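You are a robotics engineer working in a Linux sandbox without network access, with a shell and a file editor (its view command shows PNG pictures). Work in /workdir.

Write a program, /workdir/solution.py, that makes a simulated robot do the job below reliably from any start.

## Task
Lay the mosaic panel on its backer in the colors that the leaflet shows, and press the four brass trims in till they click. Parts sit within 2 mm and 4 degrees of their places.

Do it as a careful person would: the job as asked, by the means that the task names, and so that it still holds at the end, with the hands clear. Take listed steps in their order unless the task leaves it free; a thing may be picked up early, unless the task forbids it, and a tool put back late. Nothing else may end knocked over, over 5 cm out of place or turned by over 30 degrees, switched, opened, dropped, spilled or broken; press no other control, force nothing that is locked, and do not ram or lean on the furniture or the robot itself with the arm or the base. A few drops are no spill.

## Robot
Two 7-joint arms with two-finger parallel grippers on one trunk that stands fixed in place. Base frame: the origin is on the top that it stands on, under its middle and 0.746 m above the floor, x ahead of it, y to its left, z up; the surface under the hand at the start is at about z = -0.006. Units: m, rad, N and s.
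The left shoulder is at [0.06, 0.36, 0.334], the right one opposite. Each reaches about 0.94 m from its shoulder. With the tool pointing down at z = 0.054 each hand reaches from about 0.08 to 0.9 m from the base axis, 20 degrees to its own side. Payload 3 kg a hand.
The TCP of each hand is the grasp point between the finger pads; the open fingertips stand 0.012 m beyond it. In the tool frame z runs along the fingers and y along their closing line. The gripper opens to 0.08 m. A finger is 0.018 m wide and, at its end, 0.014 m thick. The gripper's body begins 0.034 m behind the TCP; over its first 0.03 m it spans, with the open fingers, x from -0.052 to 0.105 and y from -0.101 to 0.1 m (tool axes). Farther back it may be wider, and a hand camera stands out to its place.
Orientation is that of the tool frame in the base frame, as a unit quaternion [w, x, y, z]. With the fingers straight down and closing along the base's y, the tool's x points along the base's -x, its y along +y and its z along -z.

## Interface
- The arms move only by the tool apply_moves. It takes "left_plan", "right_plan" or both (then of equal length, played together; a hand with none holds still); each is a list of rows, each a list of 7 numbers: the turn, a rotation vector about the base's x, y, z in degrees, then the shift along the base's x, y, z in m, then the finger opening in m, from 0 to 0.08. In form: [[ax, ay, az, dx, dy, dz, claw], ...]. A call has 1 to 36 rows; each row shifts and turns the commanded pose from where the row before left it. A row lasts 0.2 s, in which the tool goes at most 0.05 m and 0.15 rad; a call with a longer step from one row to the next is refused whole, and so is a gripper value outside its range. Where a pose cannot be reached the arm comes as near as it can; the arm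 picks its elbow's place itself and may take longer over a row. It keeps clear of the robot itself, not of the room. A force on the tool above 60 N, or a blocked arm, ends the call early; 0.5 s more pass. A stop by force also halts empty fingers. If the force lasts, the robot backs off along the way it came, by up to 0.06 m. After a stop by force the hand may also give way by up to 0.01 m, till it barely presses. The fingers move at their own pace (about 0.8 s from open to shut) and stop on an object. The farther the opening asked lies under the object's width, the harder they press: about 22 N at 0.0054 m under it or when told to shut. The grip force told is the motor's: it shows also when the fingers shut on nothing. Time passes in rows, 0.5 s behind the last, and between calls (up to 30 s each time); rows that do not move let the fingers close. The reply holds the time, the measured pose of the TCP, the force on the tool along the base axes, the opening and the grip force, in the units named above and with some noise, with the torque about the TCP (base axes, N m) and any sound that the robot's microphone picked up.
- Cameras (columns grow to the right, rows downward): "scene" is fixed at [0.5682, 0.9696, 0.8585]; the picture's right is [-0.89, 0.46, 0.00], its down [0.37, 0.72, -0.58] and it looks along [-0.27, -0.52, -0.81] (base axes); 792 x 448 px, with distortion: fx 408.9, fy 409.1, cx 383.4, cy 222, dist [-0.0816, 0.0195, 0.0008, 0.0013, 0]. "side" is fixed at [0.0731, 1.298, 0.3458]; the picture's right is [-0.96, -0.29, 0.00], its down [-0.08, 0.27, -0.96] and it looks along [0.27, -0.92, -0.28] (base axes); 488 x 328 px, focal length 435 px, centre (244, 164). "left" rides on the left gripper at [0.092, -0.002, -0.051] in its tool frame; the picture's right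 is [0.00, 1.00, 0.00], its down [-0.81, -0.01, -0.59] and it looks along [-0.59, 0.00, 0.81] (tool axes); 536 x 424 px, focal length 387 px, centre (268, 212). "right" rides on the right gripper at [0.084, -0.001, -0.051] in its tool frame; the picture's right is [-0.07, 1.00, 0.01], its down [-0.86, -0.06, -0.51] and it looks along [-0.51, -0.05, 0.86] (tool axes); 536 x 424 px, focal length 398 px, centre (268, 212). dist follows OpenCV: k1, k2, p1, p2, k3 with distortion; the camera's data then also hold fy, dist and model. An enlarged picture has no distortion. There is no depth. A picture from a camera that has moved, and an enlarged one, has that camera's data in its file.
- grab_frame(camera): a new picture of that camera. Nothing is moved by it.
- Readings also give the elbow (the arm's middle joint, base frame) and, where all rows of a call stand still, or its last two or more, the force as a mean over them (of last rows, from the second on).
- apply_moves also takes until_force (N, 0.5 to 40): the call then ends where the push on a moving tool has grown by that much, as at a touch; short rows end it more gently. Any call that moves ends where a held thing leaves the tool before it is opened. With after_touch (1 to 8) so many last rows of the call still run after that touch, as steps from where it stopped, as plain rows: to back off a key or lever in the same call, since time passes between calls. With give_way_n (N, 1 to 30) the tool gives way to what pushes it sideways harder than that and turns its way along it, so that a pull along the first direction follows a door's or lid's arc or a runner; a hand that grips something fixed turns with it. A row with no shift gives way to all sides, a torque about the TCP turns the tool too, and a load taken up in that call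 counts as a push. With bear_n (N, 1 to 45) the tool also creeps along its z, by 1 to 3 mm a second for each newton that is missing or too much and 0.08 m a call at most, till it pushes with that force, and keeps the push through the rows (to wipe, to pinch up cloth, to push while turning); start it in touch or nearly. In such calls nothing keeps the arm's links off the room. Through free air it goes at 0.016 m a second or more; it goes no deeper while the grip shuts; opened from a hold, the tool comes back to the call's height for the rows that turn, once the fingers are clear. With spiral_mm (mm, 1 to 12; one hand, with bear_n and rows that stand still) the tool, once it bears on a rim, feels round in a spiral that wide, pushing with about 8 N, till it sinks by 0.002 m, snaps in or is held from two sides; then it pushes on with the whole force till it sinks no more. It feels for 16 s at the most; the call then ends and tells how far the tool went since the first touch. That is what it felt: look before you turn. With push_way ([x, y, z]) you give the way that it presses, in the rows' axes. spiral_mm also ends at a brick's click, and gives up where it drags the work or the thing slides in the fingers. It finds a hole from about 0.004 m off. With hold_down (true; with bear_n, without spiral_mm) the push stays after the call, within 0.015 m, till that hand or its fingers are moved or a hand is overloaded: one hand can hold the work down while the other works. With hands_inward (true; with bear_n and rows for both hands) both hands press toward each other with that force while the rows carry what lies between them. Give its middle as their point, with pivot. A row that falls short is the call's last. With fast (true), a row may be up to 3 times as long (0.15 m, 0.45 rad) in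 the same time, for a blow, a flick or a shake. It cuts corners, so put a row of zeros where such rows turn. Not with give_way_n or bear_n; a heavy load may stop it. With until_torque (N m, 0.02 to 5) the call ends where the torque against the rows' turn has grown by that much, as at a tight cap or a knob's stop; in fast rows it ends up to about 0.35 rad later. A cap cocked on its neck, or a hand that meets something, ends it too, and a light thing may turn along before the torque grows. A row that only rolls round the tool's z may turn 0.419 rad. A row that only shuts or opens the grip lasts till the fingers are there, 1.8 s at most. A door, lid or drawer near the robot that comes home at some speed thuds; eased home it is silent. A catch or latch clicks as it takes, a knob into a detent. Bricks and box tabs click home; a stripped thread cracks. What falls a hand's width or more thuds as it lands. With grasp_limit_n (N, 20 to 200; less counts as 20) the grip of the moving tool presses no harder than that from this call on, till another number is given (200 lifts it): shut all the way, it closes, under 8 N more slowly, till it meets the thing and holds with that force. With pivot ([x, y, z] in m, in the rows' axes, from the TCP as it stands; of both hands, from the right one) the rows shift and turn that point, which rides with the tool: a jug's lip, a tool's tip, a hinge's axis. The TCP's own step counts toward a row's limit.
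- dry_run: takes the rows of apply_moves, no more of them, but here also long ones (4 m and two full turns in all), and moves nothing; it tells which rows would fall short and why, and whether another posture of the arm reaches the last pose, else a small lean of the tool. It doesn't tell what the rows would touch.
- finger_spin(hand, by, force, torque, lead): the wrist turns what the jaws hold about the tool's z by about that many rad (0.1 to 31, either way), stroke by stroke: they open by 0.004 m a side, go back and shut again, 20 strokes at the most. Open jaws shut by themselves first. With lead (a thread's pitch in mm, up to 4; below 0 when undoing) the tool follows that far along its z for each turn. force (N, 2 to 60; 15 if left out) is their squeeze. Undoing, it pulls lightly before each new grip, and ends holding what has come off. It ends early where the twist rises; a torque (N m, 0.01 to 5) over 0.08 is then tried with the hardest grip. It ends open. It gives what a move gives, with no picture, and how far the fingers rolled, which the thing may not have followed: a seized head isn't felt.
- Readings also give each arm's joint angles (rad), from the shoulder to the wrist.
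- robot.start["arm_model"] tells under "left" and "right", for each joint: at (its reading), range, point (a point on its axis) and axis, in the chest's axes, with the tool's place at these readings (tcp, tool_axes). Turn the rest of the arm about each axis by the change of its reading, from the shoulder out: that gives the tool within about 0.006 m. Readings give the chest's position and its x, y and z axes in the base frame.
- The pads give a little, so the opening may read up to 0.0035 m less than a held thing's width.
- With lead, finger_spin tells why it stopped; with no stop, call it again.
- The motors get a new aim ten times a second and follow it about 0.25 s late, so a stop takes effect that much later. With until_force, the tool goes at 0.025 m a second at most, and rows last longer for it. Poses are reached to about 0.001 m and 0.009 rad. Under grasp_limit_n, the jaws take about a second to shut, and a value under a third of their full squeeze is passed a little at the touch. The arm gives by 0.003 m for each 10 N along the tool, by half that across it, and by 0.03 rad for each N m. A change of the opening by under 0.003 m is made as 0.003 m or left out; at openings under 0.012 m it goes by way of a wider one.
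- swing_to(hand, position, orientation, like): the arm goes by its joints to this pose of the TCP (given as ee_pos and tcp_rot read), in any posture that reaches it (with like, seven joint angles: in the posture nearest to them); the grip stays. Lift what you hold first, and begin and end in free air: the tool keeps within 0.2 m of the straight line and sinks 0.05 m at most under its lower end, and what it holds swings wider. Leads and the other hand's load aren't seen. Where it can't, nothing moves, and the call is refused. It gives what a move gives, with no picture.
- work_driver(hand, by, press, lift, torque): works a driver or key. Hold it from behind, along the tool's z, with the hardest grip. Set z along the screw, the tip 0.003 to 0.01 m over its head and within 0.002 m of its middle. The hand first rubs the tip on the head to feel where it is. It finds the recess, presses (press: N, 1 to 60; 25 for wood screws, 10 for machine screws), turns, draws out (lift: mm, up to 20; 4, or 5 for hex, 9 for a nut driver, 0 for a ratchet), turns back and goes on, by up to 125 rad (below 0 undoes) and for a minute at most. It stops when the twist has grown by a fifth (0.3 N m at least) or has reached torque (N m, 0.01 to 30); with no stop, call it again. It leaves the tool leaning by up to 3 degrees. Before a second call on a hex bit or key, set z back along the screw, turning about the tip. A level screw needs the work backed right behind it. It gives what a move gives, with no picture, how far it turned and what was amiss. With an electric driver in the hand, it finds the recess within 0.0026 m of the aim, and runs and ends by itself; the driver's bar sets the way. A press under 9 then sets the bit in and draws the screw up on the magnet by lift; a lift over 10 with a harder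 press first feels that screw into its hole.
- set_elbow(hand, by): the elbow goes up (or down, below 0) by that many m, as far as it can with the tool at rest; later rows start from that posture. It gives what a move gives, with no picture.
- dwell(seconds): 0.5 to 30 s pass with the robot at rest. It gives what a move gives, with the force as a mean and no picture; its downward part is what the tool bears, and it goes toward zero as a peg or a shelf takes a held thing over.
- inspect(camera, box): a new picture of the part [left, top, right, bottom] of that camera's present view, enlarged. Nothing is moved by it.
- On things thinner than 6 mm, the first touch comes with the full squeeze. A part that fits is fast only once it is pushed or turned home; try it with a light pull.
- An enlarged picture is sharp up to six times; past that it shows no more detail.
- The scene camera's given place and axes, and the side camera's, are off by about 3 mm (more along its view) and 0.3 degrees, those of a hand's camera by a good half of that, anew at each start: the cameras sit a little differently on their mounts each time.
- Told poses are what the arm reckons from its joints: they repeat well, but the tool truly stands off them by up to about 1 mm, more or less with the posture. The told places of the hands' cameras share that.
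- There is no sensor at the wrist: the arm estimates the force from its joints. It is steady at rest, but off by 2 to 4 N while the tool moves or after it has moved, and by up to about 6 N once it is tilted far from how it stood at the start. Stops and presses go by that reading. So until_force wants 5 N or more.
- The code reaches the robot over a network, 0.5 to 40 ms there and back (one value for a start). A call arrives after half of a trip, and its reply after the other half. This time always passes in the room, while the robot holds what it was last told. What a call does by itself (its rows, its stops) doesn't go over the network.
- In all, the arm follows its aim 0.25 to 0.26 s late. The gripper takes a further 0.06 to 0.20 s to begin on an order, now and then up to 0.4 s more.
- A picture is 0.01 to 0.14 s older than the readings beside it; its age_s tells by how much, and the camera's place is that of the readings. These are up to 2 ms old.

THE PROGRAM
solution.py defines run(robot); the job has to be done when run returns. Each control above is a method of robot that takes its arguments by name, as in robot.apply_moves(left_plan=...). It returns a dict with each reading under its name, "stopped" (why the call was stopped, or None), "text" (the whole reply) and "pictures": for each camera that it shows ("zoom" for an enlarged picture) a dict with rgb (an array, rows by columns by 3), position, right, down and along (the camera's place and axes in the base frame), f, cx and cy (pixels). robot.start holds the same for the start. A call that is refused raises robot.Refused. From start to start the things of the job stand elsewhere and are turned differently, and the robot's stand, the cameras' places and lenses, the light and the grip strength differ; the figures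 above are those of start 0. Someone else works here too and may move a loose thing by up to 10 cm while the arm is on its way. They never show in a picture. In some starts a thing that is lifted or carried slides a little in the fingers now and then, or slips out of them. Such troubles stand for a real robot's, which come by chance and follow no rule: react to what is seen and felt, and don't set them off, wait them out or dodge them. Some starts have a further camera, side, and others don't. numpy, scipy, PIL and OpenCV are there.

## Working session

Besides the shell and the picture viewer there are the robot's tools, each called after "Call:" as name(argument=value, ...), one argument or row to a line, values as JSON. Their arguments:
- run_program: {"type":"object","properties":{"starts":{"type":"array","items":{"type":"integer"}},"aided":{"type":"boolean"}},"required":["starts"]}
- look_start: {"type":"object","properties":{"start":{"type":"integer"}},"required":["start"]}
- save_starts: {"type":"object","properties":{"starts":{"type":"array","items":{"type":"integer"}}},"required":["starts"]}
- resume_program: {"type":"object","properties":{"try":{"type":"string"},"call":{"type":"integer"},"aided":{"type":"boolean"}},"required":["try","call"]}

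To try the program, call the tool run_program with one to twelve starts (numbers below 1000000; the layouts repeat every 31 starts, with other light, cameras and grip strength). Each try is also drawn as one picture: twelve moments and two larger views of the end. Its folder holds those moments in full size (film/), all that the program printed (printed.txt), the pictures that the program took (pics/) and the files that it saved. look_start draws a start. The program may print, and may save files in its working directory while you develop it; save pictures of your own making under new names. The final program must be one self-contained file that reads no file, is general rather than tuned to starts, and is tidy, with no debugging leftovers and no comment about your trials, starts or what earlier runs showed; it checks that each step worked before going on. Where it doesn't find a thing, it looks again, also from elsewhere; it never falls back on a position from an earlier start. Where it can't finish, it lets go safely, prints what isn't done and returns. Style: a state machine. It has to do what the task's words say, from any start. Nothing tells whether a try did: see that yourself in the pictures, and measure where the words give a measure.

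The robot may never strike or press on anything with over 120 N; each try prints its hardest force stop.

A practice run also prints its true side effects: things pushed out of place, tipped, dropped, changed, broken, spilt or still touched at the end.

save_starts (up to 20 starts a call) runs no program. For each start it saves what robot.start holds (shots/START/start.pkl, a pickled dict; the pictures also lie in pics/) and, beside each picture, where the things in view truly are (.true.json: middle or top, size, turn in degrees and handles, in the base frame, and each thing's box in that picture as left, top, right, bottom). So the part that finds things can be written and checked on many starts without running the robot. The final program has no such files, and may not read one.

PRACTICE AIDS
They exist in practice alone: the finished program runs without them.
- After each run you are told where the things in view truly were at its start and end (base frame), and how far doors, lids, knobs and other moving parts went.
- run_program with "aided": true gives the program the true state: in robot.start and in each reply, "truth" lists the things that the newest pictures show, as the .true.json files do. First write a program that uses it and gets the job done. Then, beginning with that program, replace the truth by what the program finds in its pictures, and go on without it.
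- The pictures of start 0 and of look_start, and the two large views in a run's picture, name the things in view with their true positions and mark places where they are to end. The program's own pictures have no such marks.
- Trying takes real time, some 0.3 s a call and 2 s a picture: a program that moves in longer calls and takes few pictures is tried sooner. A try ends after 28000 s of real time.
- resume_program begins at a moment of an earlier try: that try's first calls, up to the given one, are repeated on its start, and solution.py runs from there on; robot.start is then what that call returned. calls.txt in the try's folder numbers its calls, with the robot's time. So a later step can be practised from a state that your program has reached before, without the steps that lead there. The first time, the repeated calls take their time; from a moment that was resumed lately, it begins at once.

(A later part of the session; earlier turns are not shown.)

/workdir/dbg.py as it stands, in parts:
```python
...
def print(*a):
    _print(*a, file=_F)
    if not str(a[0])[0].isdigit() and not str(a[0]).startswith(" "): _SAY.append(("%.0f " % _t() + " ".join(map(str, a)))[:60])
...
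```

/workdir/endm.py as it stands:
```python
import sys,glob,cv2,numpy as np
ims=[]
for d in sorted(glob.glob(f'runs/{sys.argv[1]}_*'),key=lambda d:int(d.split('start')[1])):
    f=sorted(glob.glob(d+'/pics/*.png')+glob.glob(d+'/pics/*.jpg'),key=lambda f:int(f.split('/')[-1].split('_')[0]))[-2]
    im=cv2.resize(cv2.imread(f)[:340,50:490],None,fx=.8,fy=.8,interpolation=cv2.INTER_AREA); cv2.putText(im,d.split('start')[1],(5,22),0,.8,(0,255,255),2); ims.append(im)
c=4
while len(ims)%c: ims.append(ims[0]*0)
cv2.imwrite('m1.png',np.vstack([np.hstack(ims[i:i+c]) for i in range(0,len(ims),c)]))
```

Call:
run_program(
  starts=[643,931,932,939,943,945,948,951,952,954,957,960],
)

```text
start 643: the program ran to its end; ended at 1361 s after 851 calls; force stops 0; side effects: none; picture: runs/057_start643/film.png
truly, at the start (base frame, m): ribbed backer middle [0.357, -0.001, -0.001], turned -89.0 degrees; long white tile middle [0.276, -0.307, -0.004], turned 17.0 degrees; short black tile middle [0.312, -0.179, -0.004], turned -68.0 degrees; medium brown tile middle [0.417, 0.35, -0.004], turned 63.0 degrees; medium green tile middle [0.157, -0.186, -0.004], turned 74.0 degrees; long brown tile middle [0.448, 0.229, -0.004], turned -86.0 degrees; short white tile middle [0.369, -0.177, -0.004], turned -74.0 degrees; short brown tile middle [0.272, -0.208, -0.004], turned -92.0 degrees; medium white tile middle [0.216, 0.226, -0.004], turned -94.0 degrees; long black tile middle [0.132, 0.211, -0.004], turned -106.0 degrees; long green tile middle [0.325, 0.383, -0.004], turned 86.0 degrees; medium black tile middle [0.205, 0.348, -0.004], turned 109.0 degrees; short brown tile middle [0.284, 0.357, -0.004], turned -89.0 degrees; medium brown tile middle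 [0.36, 0.343, -0.004], turned -94.0 degrees; short green tile middle [0.419, -0.193, -0.004], turned -63.0 degrees; long white tile middle [0.274, 0.233, -0.004], turned -88.0 degrees
truly, at the end (base frame, m): ribbed backer middle [0.347, 0.006, -0.001], turned -89.0 degrees; long white tile middle [0.296, -0.057, 0.008], turned 91.0 degrees; short black tile middle [0.4, -0.006, 0.008], turned -89.0 degrees; medium brown tile middle [0.294, 0.079, 0.008], turned 91.0 degrees; medium green tile middle [0.371, 0.08, 0.008], turned 91.0 degrees; long brown tile middle [0.373, -0.006, 0.008], turned -89.0 degrees; short white tile middle [0.374, -0.08, 0.008], turned -89.0 degrees; short brown tile middle [0.345, 0.092, 0.008], turned -89.0 degrees; medium white tile middle [0.346, 0.029, 0.008], turned -89.0 degrees; long black tile middle [0.348, -0.056, 0.008], turned 91.0 degrees; long green tile middle [0.32, 0.067, 0.008], turned 91.0 degrees; medium black tile middle [0.321, -0.018, 0.008], turned 91.0 degrees; short brown tile middle [0.322, -0.081, 0.008], turned -89.0 degrees; medium brown tile middle [0.4, -0.067, 0.008], turned -89.0 degrees; short green tile middle [0.295, 0.017, 0.008], turned -89.0 degrees; long white tile middle [0.398, 0.068, 0.008], turned -89.0 degrees
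pick: something lies under the fingers
The mosaic is laid and all four trims have clicked.

start 931: the program ran to its end; ended at 1609 s after 973 calls; force stops 0; side effects: none; picture: runs/057_start931/film.png
truly, at the start (base frame, m): ribbed backer middle [0.355, -0.121, 0.002], turned -93.0 degrees; long white tile middle [0.436, 0.084, -0.001], turned 67.0 degrees; short black tile middle [0.35, -0.362, -0.001], turned -114.0 degrees; medium brown tile middle [0.46, 0.199, -0.001], turned -89.0 degrees; medium green tile middle [0.268, 0.26, -0.001], turned -86.0 degrees; long brown tile middle [0.416, -0.341, -0.001], turned -87.0 degrees; short white tile middle [0.236, -0.317, -0.001], turned -116.0 degrees; short brown tile middle [0.118, -0.206, -0.001], turned -141.0 degrees; medium white tile middle [0.131, 0.16, -0.001], turned -75.0 degrees; long black tile middle [0.273, 0.126, -0.001], turned 85.0 degrees; long green tile middle [0.392, 0.127, -0.001], turned -100.0 degrees; medium black tile middle [0.228, 0.127, -0.001], turned -100.0 degrees; short brown tile middle [0.285, -0.299, -0.001], turned -93.0 degrees; medium brown tile middle [0.347, 0.258, -0.001], turned -96.0 degrees; short green tile middle [0.386, 0.232, -0.001], turned -98.0 degrees; long white tile middle [0.318, 0.092, -0.001], turned -94.0 degrees
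truly, at the end (base frame, m): ribbed backer middle [0.343, -0.128, 0.002], turned -91.0 degrees; long white tile middle [0.288, -0.191, 0.011], turned 88.0 degrees; short black tile middle [0.397, -0.141, 0.011], turned -91.0 degrees; medium brown tile middle [0.291, -0.051, 0.011], turned -91.0 degrees; medium green tile middle [0.371, -0.053, 0.011], turned -91.0 degrees; long brown tile middle [0.37, -0.141, 0.011], turned -91.0 degrees; short white tile middle [0.368, -0.217, 0.011], turned -91.0 degrees; short brown tile middle [0.345, -0.04, 0.011], turned -92.0 degrees; medium white tile middle [0.344, -0.103, 0.011], turned -91.0 degrees; long black tile middle [0.341, -0.191, 0.011], turned 89.0 degrees; long green tile middle [0.318, -0.064, 0.011], turned -91.0 degrees; medium black tile middle [0.316, -0.152, 0.011], turned -91.0 degrees; short brown tile middle [0.314, -0.216, 0.011], turned -91.0 degrees; medium brown tile middle [0.395, -0.205, 0.011], turned -91.0 degrees; short green tile middle [0.29, -0.114, 0.011], turned -91.0 degrees; long white tile middle [0.398, -0.065, 0.011], turned -91.0 degrees
place: stopped (left hand): the held thing left the tool; the commanded pose is now the measured one
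latch: the brass long trim of step 8 has not clicked
The mosaic is laid and all four trims have clicked.

start 932: the program ran to its end; ended at 1196 s after 808 calls; force stops 0; side effects: none; picture: runs/057_start932/film.png
truly, at the start (base frame, m): ribbed backer middle [0.361, 0.415, -0.002], turned -90.0 degrees; long white tile middle [0.277, 0.784, -0.005], turned 96.0 degrees; short black tile middle [0.312, 0.177, -0.005], turned -38.0 degrees; medium brown tile middle [0.37, 0.789, -0.005], turned -82.0 degrees; medium green tile middle [0.42, 0.807, -0.005], turned -89.0 degrees; long brown tile middle [0.147, 0.637, -0.005], turned -92.0 degrees; short white tile middle [0.376, 0.193, -0.005], turned -90.0 degrees; short brown tile middle [0.15, 0.227, -0.005], turned -105.0 degrees; medium white tile middle [0.12, 0.76, -0.005], turned -86.0 degrees; long black tile middle [0.426, 0.644, -0.005], turned -82.0 degrees; long green tile middle [0.224, 0.621, -0.005], turned -119.0 degrees; medium black tile middle [0.324, 0.801, -0.005], turned -84.0 degrees; short brown tile middle [0.264, 0.224, -0.005], turned -78.0 degrees; medium brown tile middle [0.352, 0.659, -0.005], turned 122.0 degrees; short green tile middle [0.417, 0.237, -0.005], turned -93.0 degrees; long white tile middle [0.293, 0.64, -0.005], turned -88.0 degrees
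truly, at the end (base frame, m): ribbed backer middle [0.345, 0.416, -0.002], turned -90.0 degrees; long white tile middle [0.291, 0.352, 0.007], turned -90.0 degrees; short black tile middle [0.399, 0.404, 0.007], turned 89.0 degrees; medium brown tile middle [0.292, 0.494, 0.007], turned 90.0 degrees; medium green tile middle [0.373, 0.493, 0.007], turned -90.0 degrees; long brown tile middle [0.372, 0.404, 0.007], turned -90.0 degrees; short white tile middle [0.372, 0.328, 0.007], turned -90.0 degrees; short brown tile middle [0.318, 0.328, 0.007], turned -90.0 degrees; medium white tile middle [0.346, 0.442, 0.007], turned -90.0 degrees; long black tile middle [0.345, 0.353, 0.007], turned -90.0 degrees; long green tile middle [0.319, 0.481, 0.007], turned 90.0 degrees; medium black tile middle [0.318, 0.392, 0.007], turned 90.0 degrees; short brown tile middle [0.345, 0.506, 0.007], turned -90.0 degrees; medium brown tile middle [0.399, 0.34, 0.007], turned 90.0 degrees; short green tile middle [0.292, 0.429, 0.007], turned -90.0 degrees; long white tile middle [0.399, 0.481, 0.007], turned -90.0 degrees
The mosaic is laid and all four trims have clicked.

start 939: the program ran to its end; ended at 1633 s after 967 calls; force stops 0; side effects: none; picture: runs/057_start939/film.png
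truly, at the start (base frame, m): ribbed backer middle [0.355, -0.058, 0.005], turned -88.0 degrees; long white tile middle [0.289, 0.159, 0.002], turned 92.0 degrees; short black tile middle [0.071, -0.167, 0.002], turned -75.0 degrees; medium brown tile middle [0.231, 0.328, 0.002], turned -71.0 degrees; medium green tile middle [0.42, 0.301, 0.002], turned -96.0 degrees; long brown tile middle [0.37, -0.423, 0.002], turned -152.0 degrees; short white tile middle [0.268, -0.284, 0.002], turned -70.0 degrees; short brown tile middle [0.382, -0.247, 0.002], turned -78.0 degrees; medium white tile middle [0.043, 0.168, 0.002], turned -128.0 degrees; long black tile middle [0.415, 0.145, 0.002], turned -96.0 degrees; long green tile middle [0.3, 0.309, 0.002], turned 100.0 degrees; medium black tile middle [0.364, 0.28, 0.002], turned -80.0 degrees; short brown tile middle [0.373, -0.32, 0.002], turned -113.0 degrees; medium brown tile middle [0.338, 0.153, 0.002], turned 109.0 degrees; short green tile middle [0.32, -0.293, 0.002], turned -113.0 degrees; long white tile middle [0.247, 0.142, 0.002], turned 97.0 degrees
truly, at the end (base frame, m): ribbed backer middle [0.343, -0.063, 0.005], turned -89.0 degrees; long white tile middle [0.395, 0.002, 0.014], turned 92.0 degrees; short black tile middle [0.397, -0.075, 0.014], turned 91.0 degrees; medium brown tile middle [0.288, 0.012, 0.014], turned -88.0 degrees; medium green tile middle [0.368, 0.014, 0.014], turned -88.0 degrees; long brown tile middle [0.37, -0.075, 0.014], turned -89.0 degrees; short white tile middle [0.372, -0.151, 0.014], turned -89.0 degrees; short brown tile middle [0.318, -0.152, 0.014], turned -89.0 degrees; medium white tile middle [0.343, -0.039, 0.014], turned -89.0 degrees; long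 black tile middle [0.344, -0.127, 0.014], turned -89.0 degrees; long green tile middle [0.315, -0.001, 0.014], turned 91.0 degrees; medium black tile middle [0.317, -0.089, 0.014], turned -89.0 degrees; short brown tile middle [0.341, 0.024, 0.014], turned -88.0 degrees; medium brown tile middle [0.398, -0.137, 0.014], turned 91.0 degrees; short green tile middle [0.289, -0.053, 0.014], turned -89.0 degrees; long white tile middle [0.291, -0.128, 0.014], turned 91.0 degrees
place: stopped (left hand): the held thing left the tool; the commanded pose is now the measured one
pick: the short trim is not held as it should be
The mosaic is laid and all four trims have clicked.

start 943: the program ran to its end; ended at 1626 s after 1015 calls; force stops 0; side effects: none; picture: runs/057_start943/film.png
truly, at the start (base frame, m): ribbed backer middle [0.35, 0.116, 0.002], turned -90.0 degrees; long white tile middle [0.375, 0.365, -0.001], turned -98.0 degrees; short black tile middle [0.118, -0.046, -0.001], turned 123.0 degrees; medium brown tile middle [0.242, 0.478, -0.001], turned -87.0 degrees; medium green tile middle [0.337, 0.49, -0.001], turned -68.0 degrees; long brown tile middle [0.234, -0.134, -0.001], turned 6.0 degrees; short white tile middle [0.35, -0.065, -0.001], turned -84.0 degrees; short brown tile middle [0.31, -0.064, -0.001], turned 95.0 degrees; medium white tile middle [0.449, 0.348, -0.001], turned -86.0 degrees; long black tile middle [0.26, 0.356, -0.001], turned -94.0 degrees; long green tile middle [0.325, 0.325, -0.001], turned 92.0 degrees; medium black tile middle [0.417, 0.439, -0.001], turned -75.0 degrees; short brown tile middle [0.402, -0.079, -0.001], turned -66.0 degrees; medium brown tile middle [0.447, 0.509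, -0.001], turned -70.0 degrees; short green tile middle [0.198, -0.062, -0.001], turned -78.0 degrees; long white tile middle [0.142, 0.489, -0.001], turned 117.0 degrees
truly, at the end (base frame, m): ribbed backer middle [0.34, 0.12, 0.002], turned -90.0 degrees; long white tile middle [0.394, 0.185, 0.011], turned -90.0 degrees; short black tile middle [0.395, 0.108, 0.011], turned -90.0 degrees; medium brown tile middle [0.395, 0.043, 0.011], turned -90.0 degrees; medium green tile middle [0.366, 0.198, 0.011], turned -90.0 degrees; long brown tile middle [0.367, 0.107, 0.011], turned 90.0 degrees; short white tile middle [0.367, 0.03, 0.011], turned -90.0 degrees; short brown tile middle [0.339, 0.21, 0.011], turned 90.0 degrees; medium white tile middle [0.339, 0.145, 0.011], turned -90.0 degrees; long black tile middle [0.34, 0.055, 0.011], turned 90.0 degrees; long green tile middle [0.312, 0.185, 0.011], turned 90.0 degrees; medium black tile middle [0.312, 0.094, 0.011], turned -90.0 degrees; short brown tile middle [0.313, 0.03, 0.011], turned -90.0 degrees; medium brown tile middle [0.285, 0.197, 0.011], turned -90.0 degrees; short green tile middle [0.285, 0.133, 0.011], turned -90.0 degrees; long white tile middle [0.286, 0.055, 0.011], turned -90.0 degrees
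drag: the brass short trim is not where it was
pick: something lies under the fingers
pick: something lies under the fingers
The mosaic is laid and all four trims have clicked.

start 945: the program ran to its end; ended at 1179 s after 747 calls; force stops 0; side effects: none; picture: runs/057_start945/film.png
truly, at the start (base frame, m): ribbed backer middle [0.376, -0.034, 0.004], turned -91.0 degrees; long white tile middle [0.307, 0.28, 0.001], turned -90.0 degrees; short black tile middle [0.115, 0.078, 0.001], turned -55.0 degrees; medium brown tile middle [0.207, 0.125, 0.001], turned 99.0 degrees; medium green tile middle [0.456, -0.241, 0.001], turned 98.0 degrees; long brown tile middle [0.348, 0.341, 0.001], turned -92.0 degrees; short white tile middle [0.138, 0.255, 0.001], turned 67.0 degrees; short brown tile middle [0.354, -0.253, 0.001], turned -68.0 degrees; medium white tile middle [0.393, -0.225, 0.001], turned 127.0 degrees; long black tile middle [0.432, 0.187, 0.001], turned -91.0 degrees; long green tile middle [0.314, 0.166, 0.001], turned 106.0 degrees; medium black tile middle [0.389, 0.292, 0.001], turned -118.0 degrees; short brown tile middle [0.253, 0.273, 0.001], turned 123.0 degrees; medium brown tile middle [0.368, 0.157, 0.001], turned -88.0 degrees; short green tile middle [0.144, -0.203, 0.001], turned -81.0 degrees; long white tile middle [0.302, -0.239, 0.001], turned -77.0 degrees
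truly, at the end (base frame, m): ribbed backer middle [0.362, -0.037, 0.004], turned -91.0 degrees; long white tile middle [0.307, -0.098, 0.012], turned -92.0 degrees; short black tile middle [0.414, -0.05, 0.012], turned -91.0 degrees; medium brown tile middle [0.311, 0.04, 0.012], turned 89.0 degrees; medium green tile middle [0.389, 0.037, 0.012], turned 89.0 degrees; long brown tile middle [0.388, -0.049, 0.012], turned -91.0 degrees; short white tile middle [0.385, -0.124, 0.012], turned 88.0 degrees; short brown tile middle [0.333, -0.123, 0.012], turned -92.0 degrees; medium white tile middle [0.362, -0.013, 0.012], turned 89.0 degrees; long black tile middle [0.36, -0.099, 0.012], turned -91.0 degrees; long green tile middle [0.336, 0.027, 0.012], turned 89.0 degrees; medium black tile middle [0.334, -0.06, 0.012], turned -91.0 degrees; short brown tile middle [0.363, 0.05, 0.012], turned 89.0 degrees; medium brown tile middle [0.412, -0.113, 0.012], turned -92.0 degrees; short green tile middle [0.309, -0.024, 0.012], turned -91.0 degrees; long white tile middle [0.415, 0.024, 0.012], turned -91.0 degrees
pick: the black short tile is not where it was
The mosaic is laid and all four trims have clicked.

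start 948: the program ran to its end; ended at 1523 s after 952 calls; force stops 1, the hardest at 60 N; side effects: none; picture: runs/057_start948/film.png
truly, at the start (base frame, m): ribbed backer middle [0.385, -0.044, 0.0], turned -96.0 degrees; long white tile middle [0.324, 0.329, -0.003], turned -90.0 degrees; short black tile middle [0.183, 0.185, -0.003], turned -75.0 degrees; medium brown tile middle [0.255, -0.232, -0.003], turned 97.0 degrees; medium green tile middle [0.497, 0.302, -0.003], turned -100.0 degrees; long brown tile middle [0.468, 0.173, -0.003], turned -99.0 degrees; short white tile middle [0.424, -0.311, -0.003], turned -66.0 degrees; short brown tile middle [0.299, -0.231, -0.003], turned -87.0 degrees; medium white tile middle [0.365, 0.367, -0.003], turned 90.0 degrees; long black tile middle [0.407, 0.206, -0.003], turned 52.0 degrees; long green tile middle [0.254, 0.172, -0.003], turned -106.0 degrees; medium black tile middle [0.42, 0.333, -0.003], turned -86.0 degrees; short brown tile middle [0.088, -0.169, -0.003], turned -121.0 degrees; medium brown tile middle [0.189, 0.318, -0.003], turned 97.0 degrees; short green tile middle [0.368, -0.24, -0.003], turned -81.0 degrees; long white tile middle [0.314, 0.197, -0.003], turned -96.0 degrees
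truly, at the end (base frame, m): ribbed backer middle [0.373, -0.043, 0.0], turned -95.0 degrees; long white tile middle [0.31, -0.106, 0.01], turned -95.0 degrees; short black tile middle [0.43, -0.061, 0.01], turned -95.0 degrees; medium brown tile middle [0.423, -0.13, 0.01], turned 85.0 degrees; medium green tile middle [0.409, 0.036, 0.01], turned -95.0 degrees; long brown tile middle [0.401, -0.06, 0.01], turned -95.0 degrees; short white tile middle [0.393, -0.14, 0.01], turned -95.0 degrees; short brown tile middle [0.382, 0.052, 0.01], turned -95.0 degrees; medium white tile middle [0.376, -0.017, 0.01], turned 85.0 degrees; long black tile middle [0.367, -0.111, 0.01], turned 85.0 degrees; long green tile middle [0.351, 0.028, 0.01], turned -95.0 degrees; medium black tile middle [0.343, -0.066, 0.01], turned -95.0 degrees; short brown tile middle [0.336, -0.135, 0.01], turned 85.0 degrees; medium brown tile middle [0.324, 0.044, 0.01], turned 85.0 degrees; short green tile middle [0.317, -0.024, 0.01], turned -95.0 degrees; long white tile middle [0.437, 0.02, 0.01], turned -95.0 degrees
pick: the medium tile is not held as it should be
pick: the medium tile is not held as it should be
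pick: the long trim is not held as it should be
place: the long trim does not go down into its place
The mosaic is laid and all four trims have clicked.

start 951: the program ran to its end; ended at 1230 s after 817 calls; force stops 0; side effects: none; picture: runs/057_start951/film.png
truly, at the start (base frame, m): ribbed backer middle [0.344, 0.336, 0.0], turned -91.0 degrees; long white tile middle [0.359, 0.538, -0.003], turned -89.0 degrees; short black tile middle [0.173, 0.125, -0.003], turned -112.0 degrees; medium brown tile middle [0.254, 0.678, -0.003], turned -81.0 degrees; medium green tile middle [0.189, 0.018, -0.003], turned -11.0 degrees; long brown tile middle [0.422, 0.541, -0.003], turned -80.0 degrees; short white tile middle [0.293, 0.73, -0.003], turned 90.0 degrees; short brown tile middle [0.238, 0.131, -0.003], turned -122.0 degrees; medium white tile middle [0.144, 0.685, -0.003], turned -92.0 degrees; long black tile middle [0.338, 0.66, -0.003], turned 88.0 degrees; long green tile middle [0.386, 0.686, -0.003], turned -98.0 degrees; medium black tile middle [0.329, 0.078, -0.003], turned 71.0 degrees; short brown tile middle [0.298, 0.145, -0.003], turned -106.0 degrees; medium brown tile middle [0.263, 0.567, -0.003], turned 94.0 degrees; short green tile middle [0.409, 0.078, -0.003], turned -82.0 degrees; long white tile middle [0.31, 0.544, -0.003], turned -89.0 degrees
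truly, at the end (base frame, m): ribbed backer middle [0.337, 0.339, 0.0], turned -92.0 degrees; long white tile middle [0.392, 0.401, 0.009], turned -92.0 degrees; short black tile middle [0.391, 0.325, 0.009], turned -92.0 degrees; medium brown tile middle [0.388, 0.26, 0.009], turned -92.0 degrees; medium green tile middle [0.366, 0.415, 0.009], turned 88.0 degrees; long brown tile middle [0.363, 0.326, 0.009], turned -92.0 degrees; short white tile middle [0.361, 0.249, 0.009], turned 88.0 degrees; short brown tile middle [0.307, 0.25, 0.009], turned -92.0 degrees; medium white tile middle [0.337, 0.363, 0.009], turned -92.0 degrees; long black tile middle [0.334, 0.274, 0.009], turned -92.0 degrees; long green tile middle [0.311, 0.403, 0.009], turned 88.0 degrees; medium black tile middle [0.309, 0.315, 0.009], turned 88.0 degrees; short brown tile middle [0.339, 0.429, 0.009], turned -92.0 degrees; medium brown tile middle [0.284, 0.417, 0.009], turned -92.0 degrees; short green tile middle [0.283, 0.353, 0.009], turned -92.0 degrees; long white tile middle [0.28, 0.276, 0.009], turned 88.0 degrees
seat: the fingers felt nothing under them
The mosaic is laid and all four trims have clicked.

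start 952: the program ran to its end; ended at 1459 s after 902 calls; force stops 0; side effects: none; picture: runs/057_start952/film.png
truly, at the start (base frame, m): ribbed backer middle [0.377, -0.098, -0.002], turned -86.0 degrees; long white tile middle [0.389, -0.328, -0.005], turned -97.0 degrees; short black tile middle [0.44, -0.281, -0.005], turned 79.0 degrees; medium brown tile middle [0.327, 0.247, -0.005], turned 115.0 degrees; medium green tile middle [0.245, 0.106, -0.005], turned -108.0 degrees; long brown tile middle [0.436, 0.241, -0.005], turned 88.0 degrees; short white tile middle [0.263, 0.266, -0.005], turned -94.0 degrees; short brown tile middle [0.307, -0.318, -0.005], turned -81.0 degrees; medium white tile middle [0.169, 0.232, -0.005], turned -60.0 degrees; long black tile middle [0.43, 0.125, -0.005], turned -81.0 degrees; long green tile middle [0.39, 0.114, -0.005], turned 101.0 degrees; medium black tile middle [0.382, 0.238, -0.005], turned -72.0 degrees; short brown tile middle [0.138, -0.224, -0.005], turned -82.0 degrees; medium brown tile middle [0.34, 0.101, -0.005], turned 81.0 degrees; short green tile middle [0.25, -0.343, -0.005], turned 96.0 degrees; long white tile middle [0.173, 0.11, -0.005], turned -111.0 degrees
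truly, at the end (base frame, m): ribbed backer middle [0.365, -0.105, -0.002], turned -86.0 degrees; long white tile middle [0.415, -0.037, 0.007], turned -86.0 degrees; short black tile middle [0.42, -0.114, 0.007], turned 93.0 degrees; medium brown tile middle [0.305, -0.031, 0.007], turned 94.0 degrees; medium green tile middle [0.387, -0.026, 0.007], turned -86.0 degrees; long brown tile middle [0.393, -0.115, 0.007], turned 93.0 degrees; short white tile middle [0.397, -0.193, 0.007], turned -87.0 degrees; short brown tile middle [0.359, -0.015, 0.007], turned -87.0 degrees; medium white tile middle [0.363, -0.08, 0.007], turned -86.0 degrees; long black tile middle [0.368, -0.17, 0.007], turned -86.0 degrees; long green tile middle [0.333, -0.042, 0.007], turned 94.0 degrees; medium black tile middle [0.339, -0.132, 0.007], turned -86.0 degrees; short brown tile middle [0.343, -0.196, 0.007], turned -86.0 degrees; medium brown tile middle [0.423, -0.179, 0.007], turned 94.0 degrees; short green tile middle [0.309, -0.096, 0.007], turned 94.0 degrees; long white tile middle [0.314, -0.173, 0.007], turned 94.0 degrees
pick: something lies under the fingers
place: stopped (right hand): the held thing left the tool; the commanded pose is now the measured one
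The mosaic is laid and all four trims have clicked.

start 954: the program ran to its end; ended at 1380 s after 820 calls; force stops 0; side effects: none; picture: runs/057_start954/film.png
truly, at the start (base frame, m): ribbed backer middle [0.342, -0.122, 0.008], turned -92.0 degrees; long white tile middle [0.272, 0.112, 0.005], turned 93.0 degrees; short black tile middle [0.297, -0.32, 0.005], turned -87.0 degrees; medium brown tile middle [0.283, 0.238, 0.005], turned -94.0 degrees; medium green tile middle [0.423, 0.242, 0.005], turned -83.0 degrees; long brown tile middle [0.373, 0.098, 0.005], turned 99.0 degrees; short white tile middle [0.367, -0.319, 0.005], turned -107.0 degrees; short brown tile middle [0.213, -0.309, 0.005], turned -59.0 degrees; medium white tile middle [0.368, 0.249, 0.005], turned 81.0 degrees; long black tile middle [0.319, 0.095, 0.005], turned 89.0 degrees; long green tile middle [0.187, 0.11, 0.005], turned -79.0 degrees; medium black tile middle [0.422, -0.331, 0.005], turned -90.0 degrees; short brown tile middle [0.083, -0.233, 0.005], turned -120.0 degrees; medium brown tile middle [0.328, 0.252, 0.005], turned -98.0 degrees; short green tile middle [0.083, 0.121, 0.005], turned 109.0 degrees; long white tile middle [0.427, 0.104, 0.005], turned 87.0 degrees
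truly, at the end (base frame, m): ribbed backer middle [0.333, -0.124, 0.008], turned -94.0 degrees; long white tile middle [0.395, -0.06, 0.018], turned 86.0 degrees; short black tile middle [0.389, -0.142, 0.018], turned -94.0 degrees; medium brown tile middle [0.384, -0.209, 0.018], turned -94.0 degrees; medium green tile middle [0.367, -0.045, 0.018], turned -94.0 degrees; long brown tile middle [0.36, -0.139, 0.018], turned 86.0 degrees; short white tile middle [0.354, -0.221, 0.018], turned -94.0 degrees; short brown tile middle [0.34, -0.03, 0.018], turned 86.0 degrees; medium white tile middle [0.335, -0.097, 0.018], turned 86.0 degrees; long black tile middle [0.328, -0.193, 0.018], turned 86.0 degrees; long green tile middle [0.309, -0.054, 0.018], turned -94.0 degrees; medium black tile middle [0.302, -0.149, 0.018], turned -94.0 degrees; short brown tile middle [0.297, -0.217, 0.018], turned -94.0 degrees; medium brown tile middle [0.282, -0.039, 0.018], turned -94.0 degrees; short green tile middle [0.276, -0.107, 0.018], turned -94.0 degrees; long white tile middle [0.271, -0.188, 0.018], turned 86.0 degrees
The mosaic is laid and all four trims have clicked.

start 957: the program ran to its end; ended at 1539 s after 1003 calls; force stops 0; side effects: none; picture: runs/057_start957/film.png
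truly, at the start (base frame, m): ribbed backer middle [0.375, 0.1, 0.006], turned -87.0 degrees; long white tile middle [0.223, 0.285, 0.003], turned -52.0 degrees; short black tile middle [0.312, 0.478, 0.003], turned -59.0 degrees; medium brown tile middle [0.359, 0.44, 0.003], turned -94.0 degrees; medium green tile middle [0.486, 0.413, 0.003], turned -85.0 degrees; long brown tile middle [0.39, 0.322, 0.003], turned -93.0 degrees; short white tile middle [0.216, 0.449, 0.003], turned -73.0 degrees; short brown tile middle [0.406, -0.135, 0.003], turned -56.0 degrees; medium white tile middle [0.353, -0.157, 0.003], turned -89.0 degrees; long black tile middle [0.462, 0.307, 0.003], turned -101.0 degrees; long green tile middle [0.404, 0.469, 0.003], turned 95.0 degrees; medium black tile middle [0.291, 0.319, 0.003], turned 91.0 degrees; short brown tile middle [0.096, 0.01, 0.003], turned -96.0 degrees; medium brown tile middle [0.32, -0.098, 0.003], turned -120.0 degrees; short green tile middle [0.263, -0.114, 0.003], turned -99.0 degrees; long white tile middle [0.34, 0.31, 0.003], turned -106.0 degrees
truly, at the end (base frame, m): ribbed backer middle [0.366, 0.104, 0.006], turned -87.0 degrees; long white tile middle [0.316, 0.038, 0.014], turned 93.0 degrees; short black tile middle [0.42, 0.095, 0.014], turned 93.0 degrees; medium brown tile middle [0.423, 0.032, 0.014], turned -87.0 degrees; medium green tile middle [0.388, 0.18, 0.014], turned -87.0 degrees; long brown tile middle [0.393, 0.093, 0.014], turned -87.0 degrees; short white tile middle [0.397, 0.018, 0.014], turned 94.0 degrees; short brown tile middle [0.362, 0.191, 0.014], turned -87.0 degrees; medium white tile middle [0.365, 0.128, 0.014], turned -87.0 degrees; long black tile middle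 [0.369, 0.041, 0.014], turned -88.0 degrees; long green tile middle [0.336, 0.165, 0.014], turned 93.0 degrees; medium black tile middle [0.341, 0.078, 0.014], turned 93.0 degrees; short brown tile middle [0.344, 0.015, 0.014], turned -87.0 degrees; medium brown tile middle [0.309, 0.176, 0.014], turned -87.0 degrees; short green tile middle [0.312, 0.113, 0.014], turned 93.0 degrees; long white tile middle [0.416, 0.17, 0.014], turned -87.0 degrees
place: stopped (left hand): the held thing left the tool; the commanded pose is now the measured one
put: stopped (left hand): the held thing left the tool; the commanded pose is now the measured one
pick: the long tile is not held as it should be
place: stopped (left hand): the held thing left the tool; the commanded pose is now the measured one
pick: the short tile is not held as it should be
The mosaic is laid and all four trims have clicked.

start 960: the program ran to its end; ended at 1099 s after 701 calls; force stops 0; side effects: none; picture: runs/057_start960/film.png
truly, at the start (base frame, m): ribbed backer middle [0.376, -0.088, 0.003], turned -88.0 degrees; long white tile middle [0.38, 0.15, -0.001], turned -96.0 degrees; short black tile middle [0.282, -0.293, -0.001], turned 94.0 degrees; medium brown tile middle [0.248, 0.299, -0.001], turned -82.0 degrees; medium green tile middle [0.204, 0.258, -0.001], turned -82.0 degrees; long brown tile middle [0.157, 0.141, -0.001], turned -78.0 degrees; short white tile middle [0.377, -0.302, -0.001], turned -88.0 degrees; short brown tile middle [0.327, -0.29, -0.001], turned 92.0 degrees; medium white tile middle [0.435, 0.252, -0.001], turned -83.0 degrees; long black tile middle [0.426, 0.137, -0.001], turned -95.0 degrees; long green tile middle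 [0.217, 0.139, -0.001], turned -97.0 degrees; medium black tile middle [0.357, 0.254, -0.001], turned -102.0 degrees; short brown tile middle [0.144, -0.179, -0.001], turned -55.0 degrees; medium brown tile middle [0.276, 0.173, -0.001], turned -91.0 degrees; short green tile middle [0.429, -0.309, -0.001], turned -86.0 degrees; long white tile middle [0.321, 0.135, -0.001], turned -104.0 degrees
truly, at the end (base frame, m): ribbed backer middle [0.366, -0.093, 0.003], turned -88.0 degrees; long white tile middle [0.421, -0.024, 0.012], turned -88.0 degrees; short black tile middle [0.424, -0.105, 0.012], turned 92.0 degrees; medium brown tile middle [0.306, -0.013, 0.012], turned -88.0 degrees; medium green tile middle [0.393, -0.011, 0.012], turned -88.0 degrees; long brown tile middle [0.395, -0.106, 0.012], turned -88.0 degrees; short white tile middle [0.398, -0.187, 0.012], turned -88.0 degrees; short brown tile middle [0.363, 0.001, 0.012], turned 92.0 degrees; medium white tile middle [0.366, -0.067, 0.012], turned -88.0 degrees; long black tile middle [0.368, -0.162, 0.012], turned -88.0 degrees; long green tile middle [0.335, -0.025, 0.012], turned -88.0 degrees; medium black tile middle [0.338, -0.121, 0.012], turned -88.0 degrees; short brown tile middle [0.34, -0.19, 0.012], turned 92.0 degrees; medium brown tile middle [0.426, -0.173, 0.012], turned -88.0 degrees; short green tile middle [0.308, -0.082, 0.012], turned -88.0 degrees; long white tile middle [0.311, -0.164, 0.012], turned -88.0 degrees
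The mosaic is laid and all four trims have clicked.
```

```bash
cd /workdir && python - <<'E'
s=open('t113.py').read(); i=s.index('T={'); j=s.index('N="long')
T='''T={643:"347 6 -89 296 -57 91 400 -6 -89 294 79 91 371 80 91 373 -6 -89 374 -80 -89 345 92 -89 346 29 -89 348 -56 91 320 67 91 321 -18 91 322 -81 -89 400 -67 -89 295 17 -89 398 68 -89",
931:"343 -128 -91 288 -191 88 397 -141 -91 291 -51 -91 371 -53 -91 370 -141 -91 368 -217 -91 345 -40 -92 344 -103 -91 341 -191 89 318 -64 -91 316 -152 -91 314 -216 -91 395 -205 -91 290 -114 -91 398 -65 -91",
932:"345 416 -90 291 352 -90 399 404 89 292 494 90 373 493 -90 372 404 -90 372 328 -90 318 328 -90 346 442 -90 345 353 -90 319 481 90 318 392 90 345 506 -90 399 340 90 292 429 -90 399 481 -90",
939:"343 -63 -89 395 2 92 397 -75 91 288 12 -88 368 14 -88 370 -75 -89 372 -151 -89 318 -152 -89 343 -39 -89 344 -127 -89 315 -1 91 317 -89 -89 341 24 -88 398 -137 91 289 -53 -89 291 -128 91",
943:"340 120 -90 394 185 -90 395 108 -90 395 43 -90 366 198 -90 367 107 90 367 30 -90 339 210 90 339 145 -90 340 55 90 312 185 90 312 94 -90 313 30 -90 285 197 -90 285 133 -90 286 55 -90",
945:"362 -37 -91 307 -98 -92 414 -50 -91 311 40 89 389 37 89 388 -49 -91 385 -124 88 333 -123 -92 362 -13 89 360 -99 -91 336 27 89 334 -60 -91 363 50 89 412 -113 -92 309 -24 -91 415 24 -91",
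948:"373 -43 -95 310 -106 -95 430 -61 -95 423 -130 85 409 36 -95 401 -60 -95 393 -140 -95 382 52 -95 376 -17 85 367 -111 85 351 28 -95 343 -66 -95 336 -135 85 324 44 85 317 -24 -95 437 20 -95",
951:"337 339 -92 392 401 -92 391 325 -92 388 260 -92 366 415 88 363 326 -92 361 249 88 307 250 -92 337 363 -92 334 274 -92 311 403 88 309 315 88 339 429 -92 284 417 -92 283 353 -92 280 276 88",
952:"365 -105 -86 415 -37 -86 420 -114 93 305 -31 94 387 -26 -86 393 -115 93 397 -193 -87 359 -15 -87 363 -80 -86 368 -170 -86 333 -42 94 339 -132 -86 343 -196 -86 423 -179 94 309 -96 94 314 -173 94",
954:"333 -124 -94 395 -60 86 389 -142 -94 384 -209 -94 367 -45 -94 360 -139 86 354 -221 -94 340 -30 86 335 -97 86 328 -193 86 309 -54 -94 302 -149 -94 297 -217 -94 282 -39 -94 276 -107 -94 271 -188 86",
957:"366 104 -87 316 38 93 420 95 93 423 32 -87 388 180 -87 393 93 -87 397 18 94 362 191 -87 365 128 -87 369 41 -88 336 165 93 341 78 93 344 15 -87 309 176 -87 312 113 93 416 170 -87",
960:"366 -93 -88 421 -24 -88 424 -105 92 306 -13 -88 393 -11 -88 395 -106 -88 398 -187 -88 363 1 92 366 -67 -88 368 -162 -88 335 -25 -88 338 -121 -88 340 -190 92 426 -173 -88 308 -82 -88 311 -164 -88"}
'''
open('t119.py','w').write(s[:i]+T+s[j:])
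E
python t119.py; python endm.py 057; cmp solution.py runs/057_start960/solution.py && echo "solution.py is the file that ran"
```

```text
643 scale 0.961 worst 1.2 mm, 0 deg
931 scale 0.988 worst 1.0 mm, 1 deg
932 scale 0.995 worst 1.4 mm, 1 deg
939 scale 0.987 worst 1.3 mm, 1 deg
943 scale 1.008 worst 1.1 mm, 0 deg
945 scale 0.971 worst 1.5 mm, 1 deg
948 scale 1.063 worst 1.3 mm, 0 deg
951 scale 1.000 worst 1.5 mm, 0 deg
952 scale 1.007 worst 1.0 mm, 1 deg
954 scale 1.060 worst 1.0 mm, 0 deg
957 scale 0.978 worst 0.8 mm, 1 deg
960 scale 1.063 worst 1.3 mm, 0 deg
solution.py is the file that ran
```

View /workdir/m1.png

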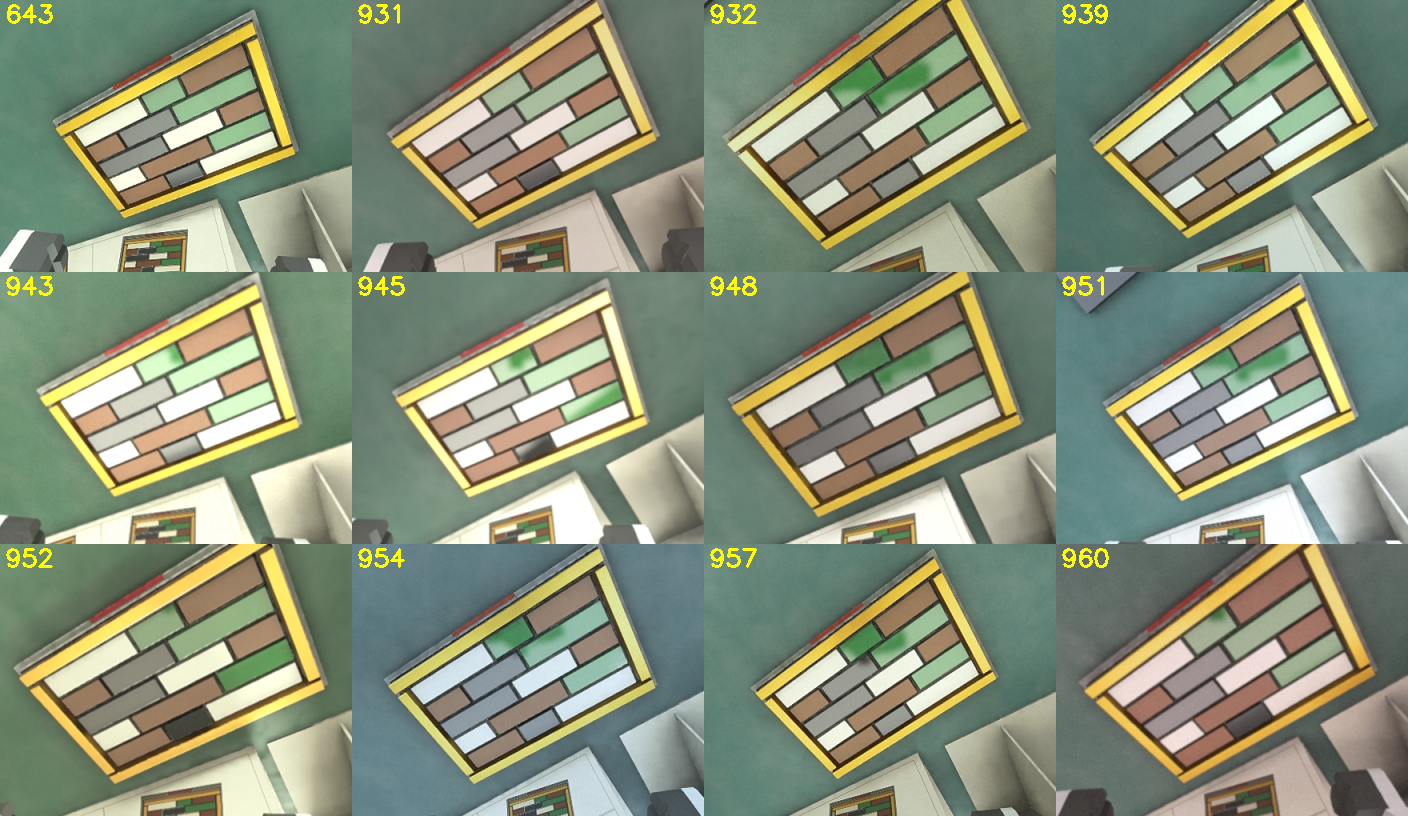

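```bash
cd /workdir && cmp solution.py clean_057.py && echo same && python3 -c "import ast;ast.parse(open('solution.py').read());print('parses')" && wc -l solution.py && grep -nE "open\(|pickle|np\.load|imread|imwrite|truth" solution.py | head
```

```text
same
parses
2270 solution.py
```

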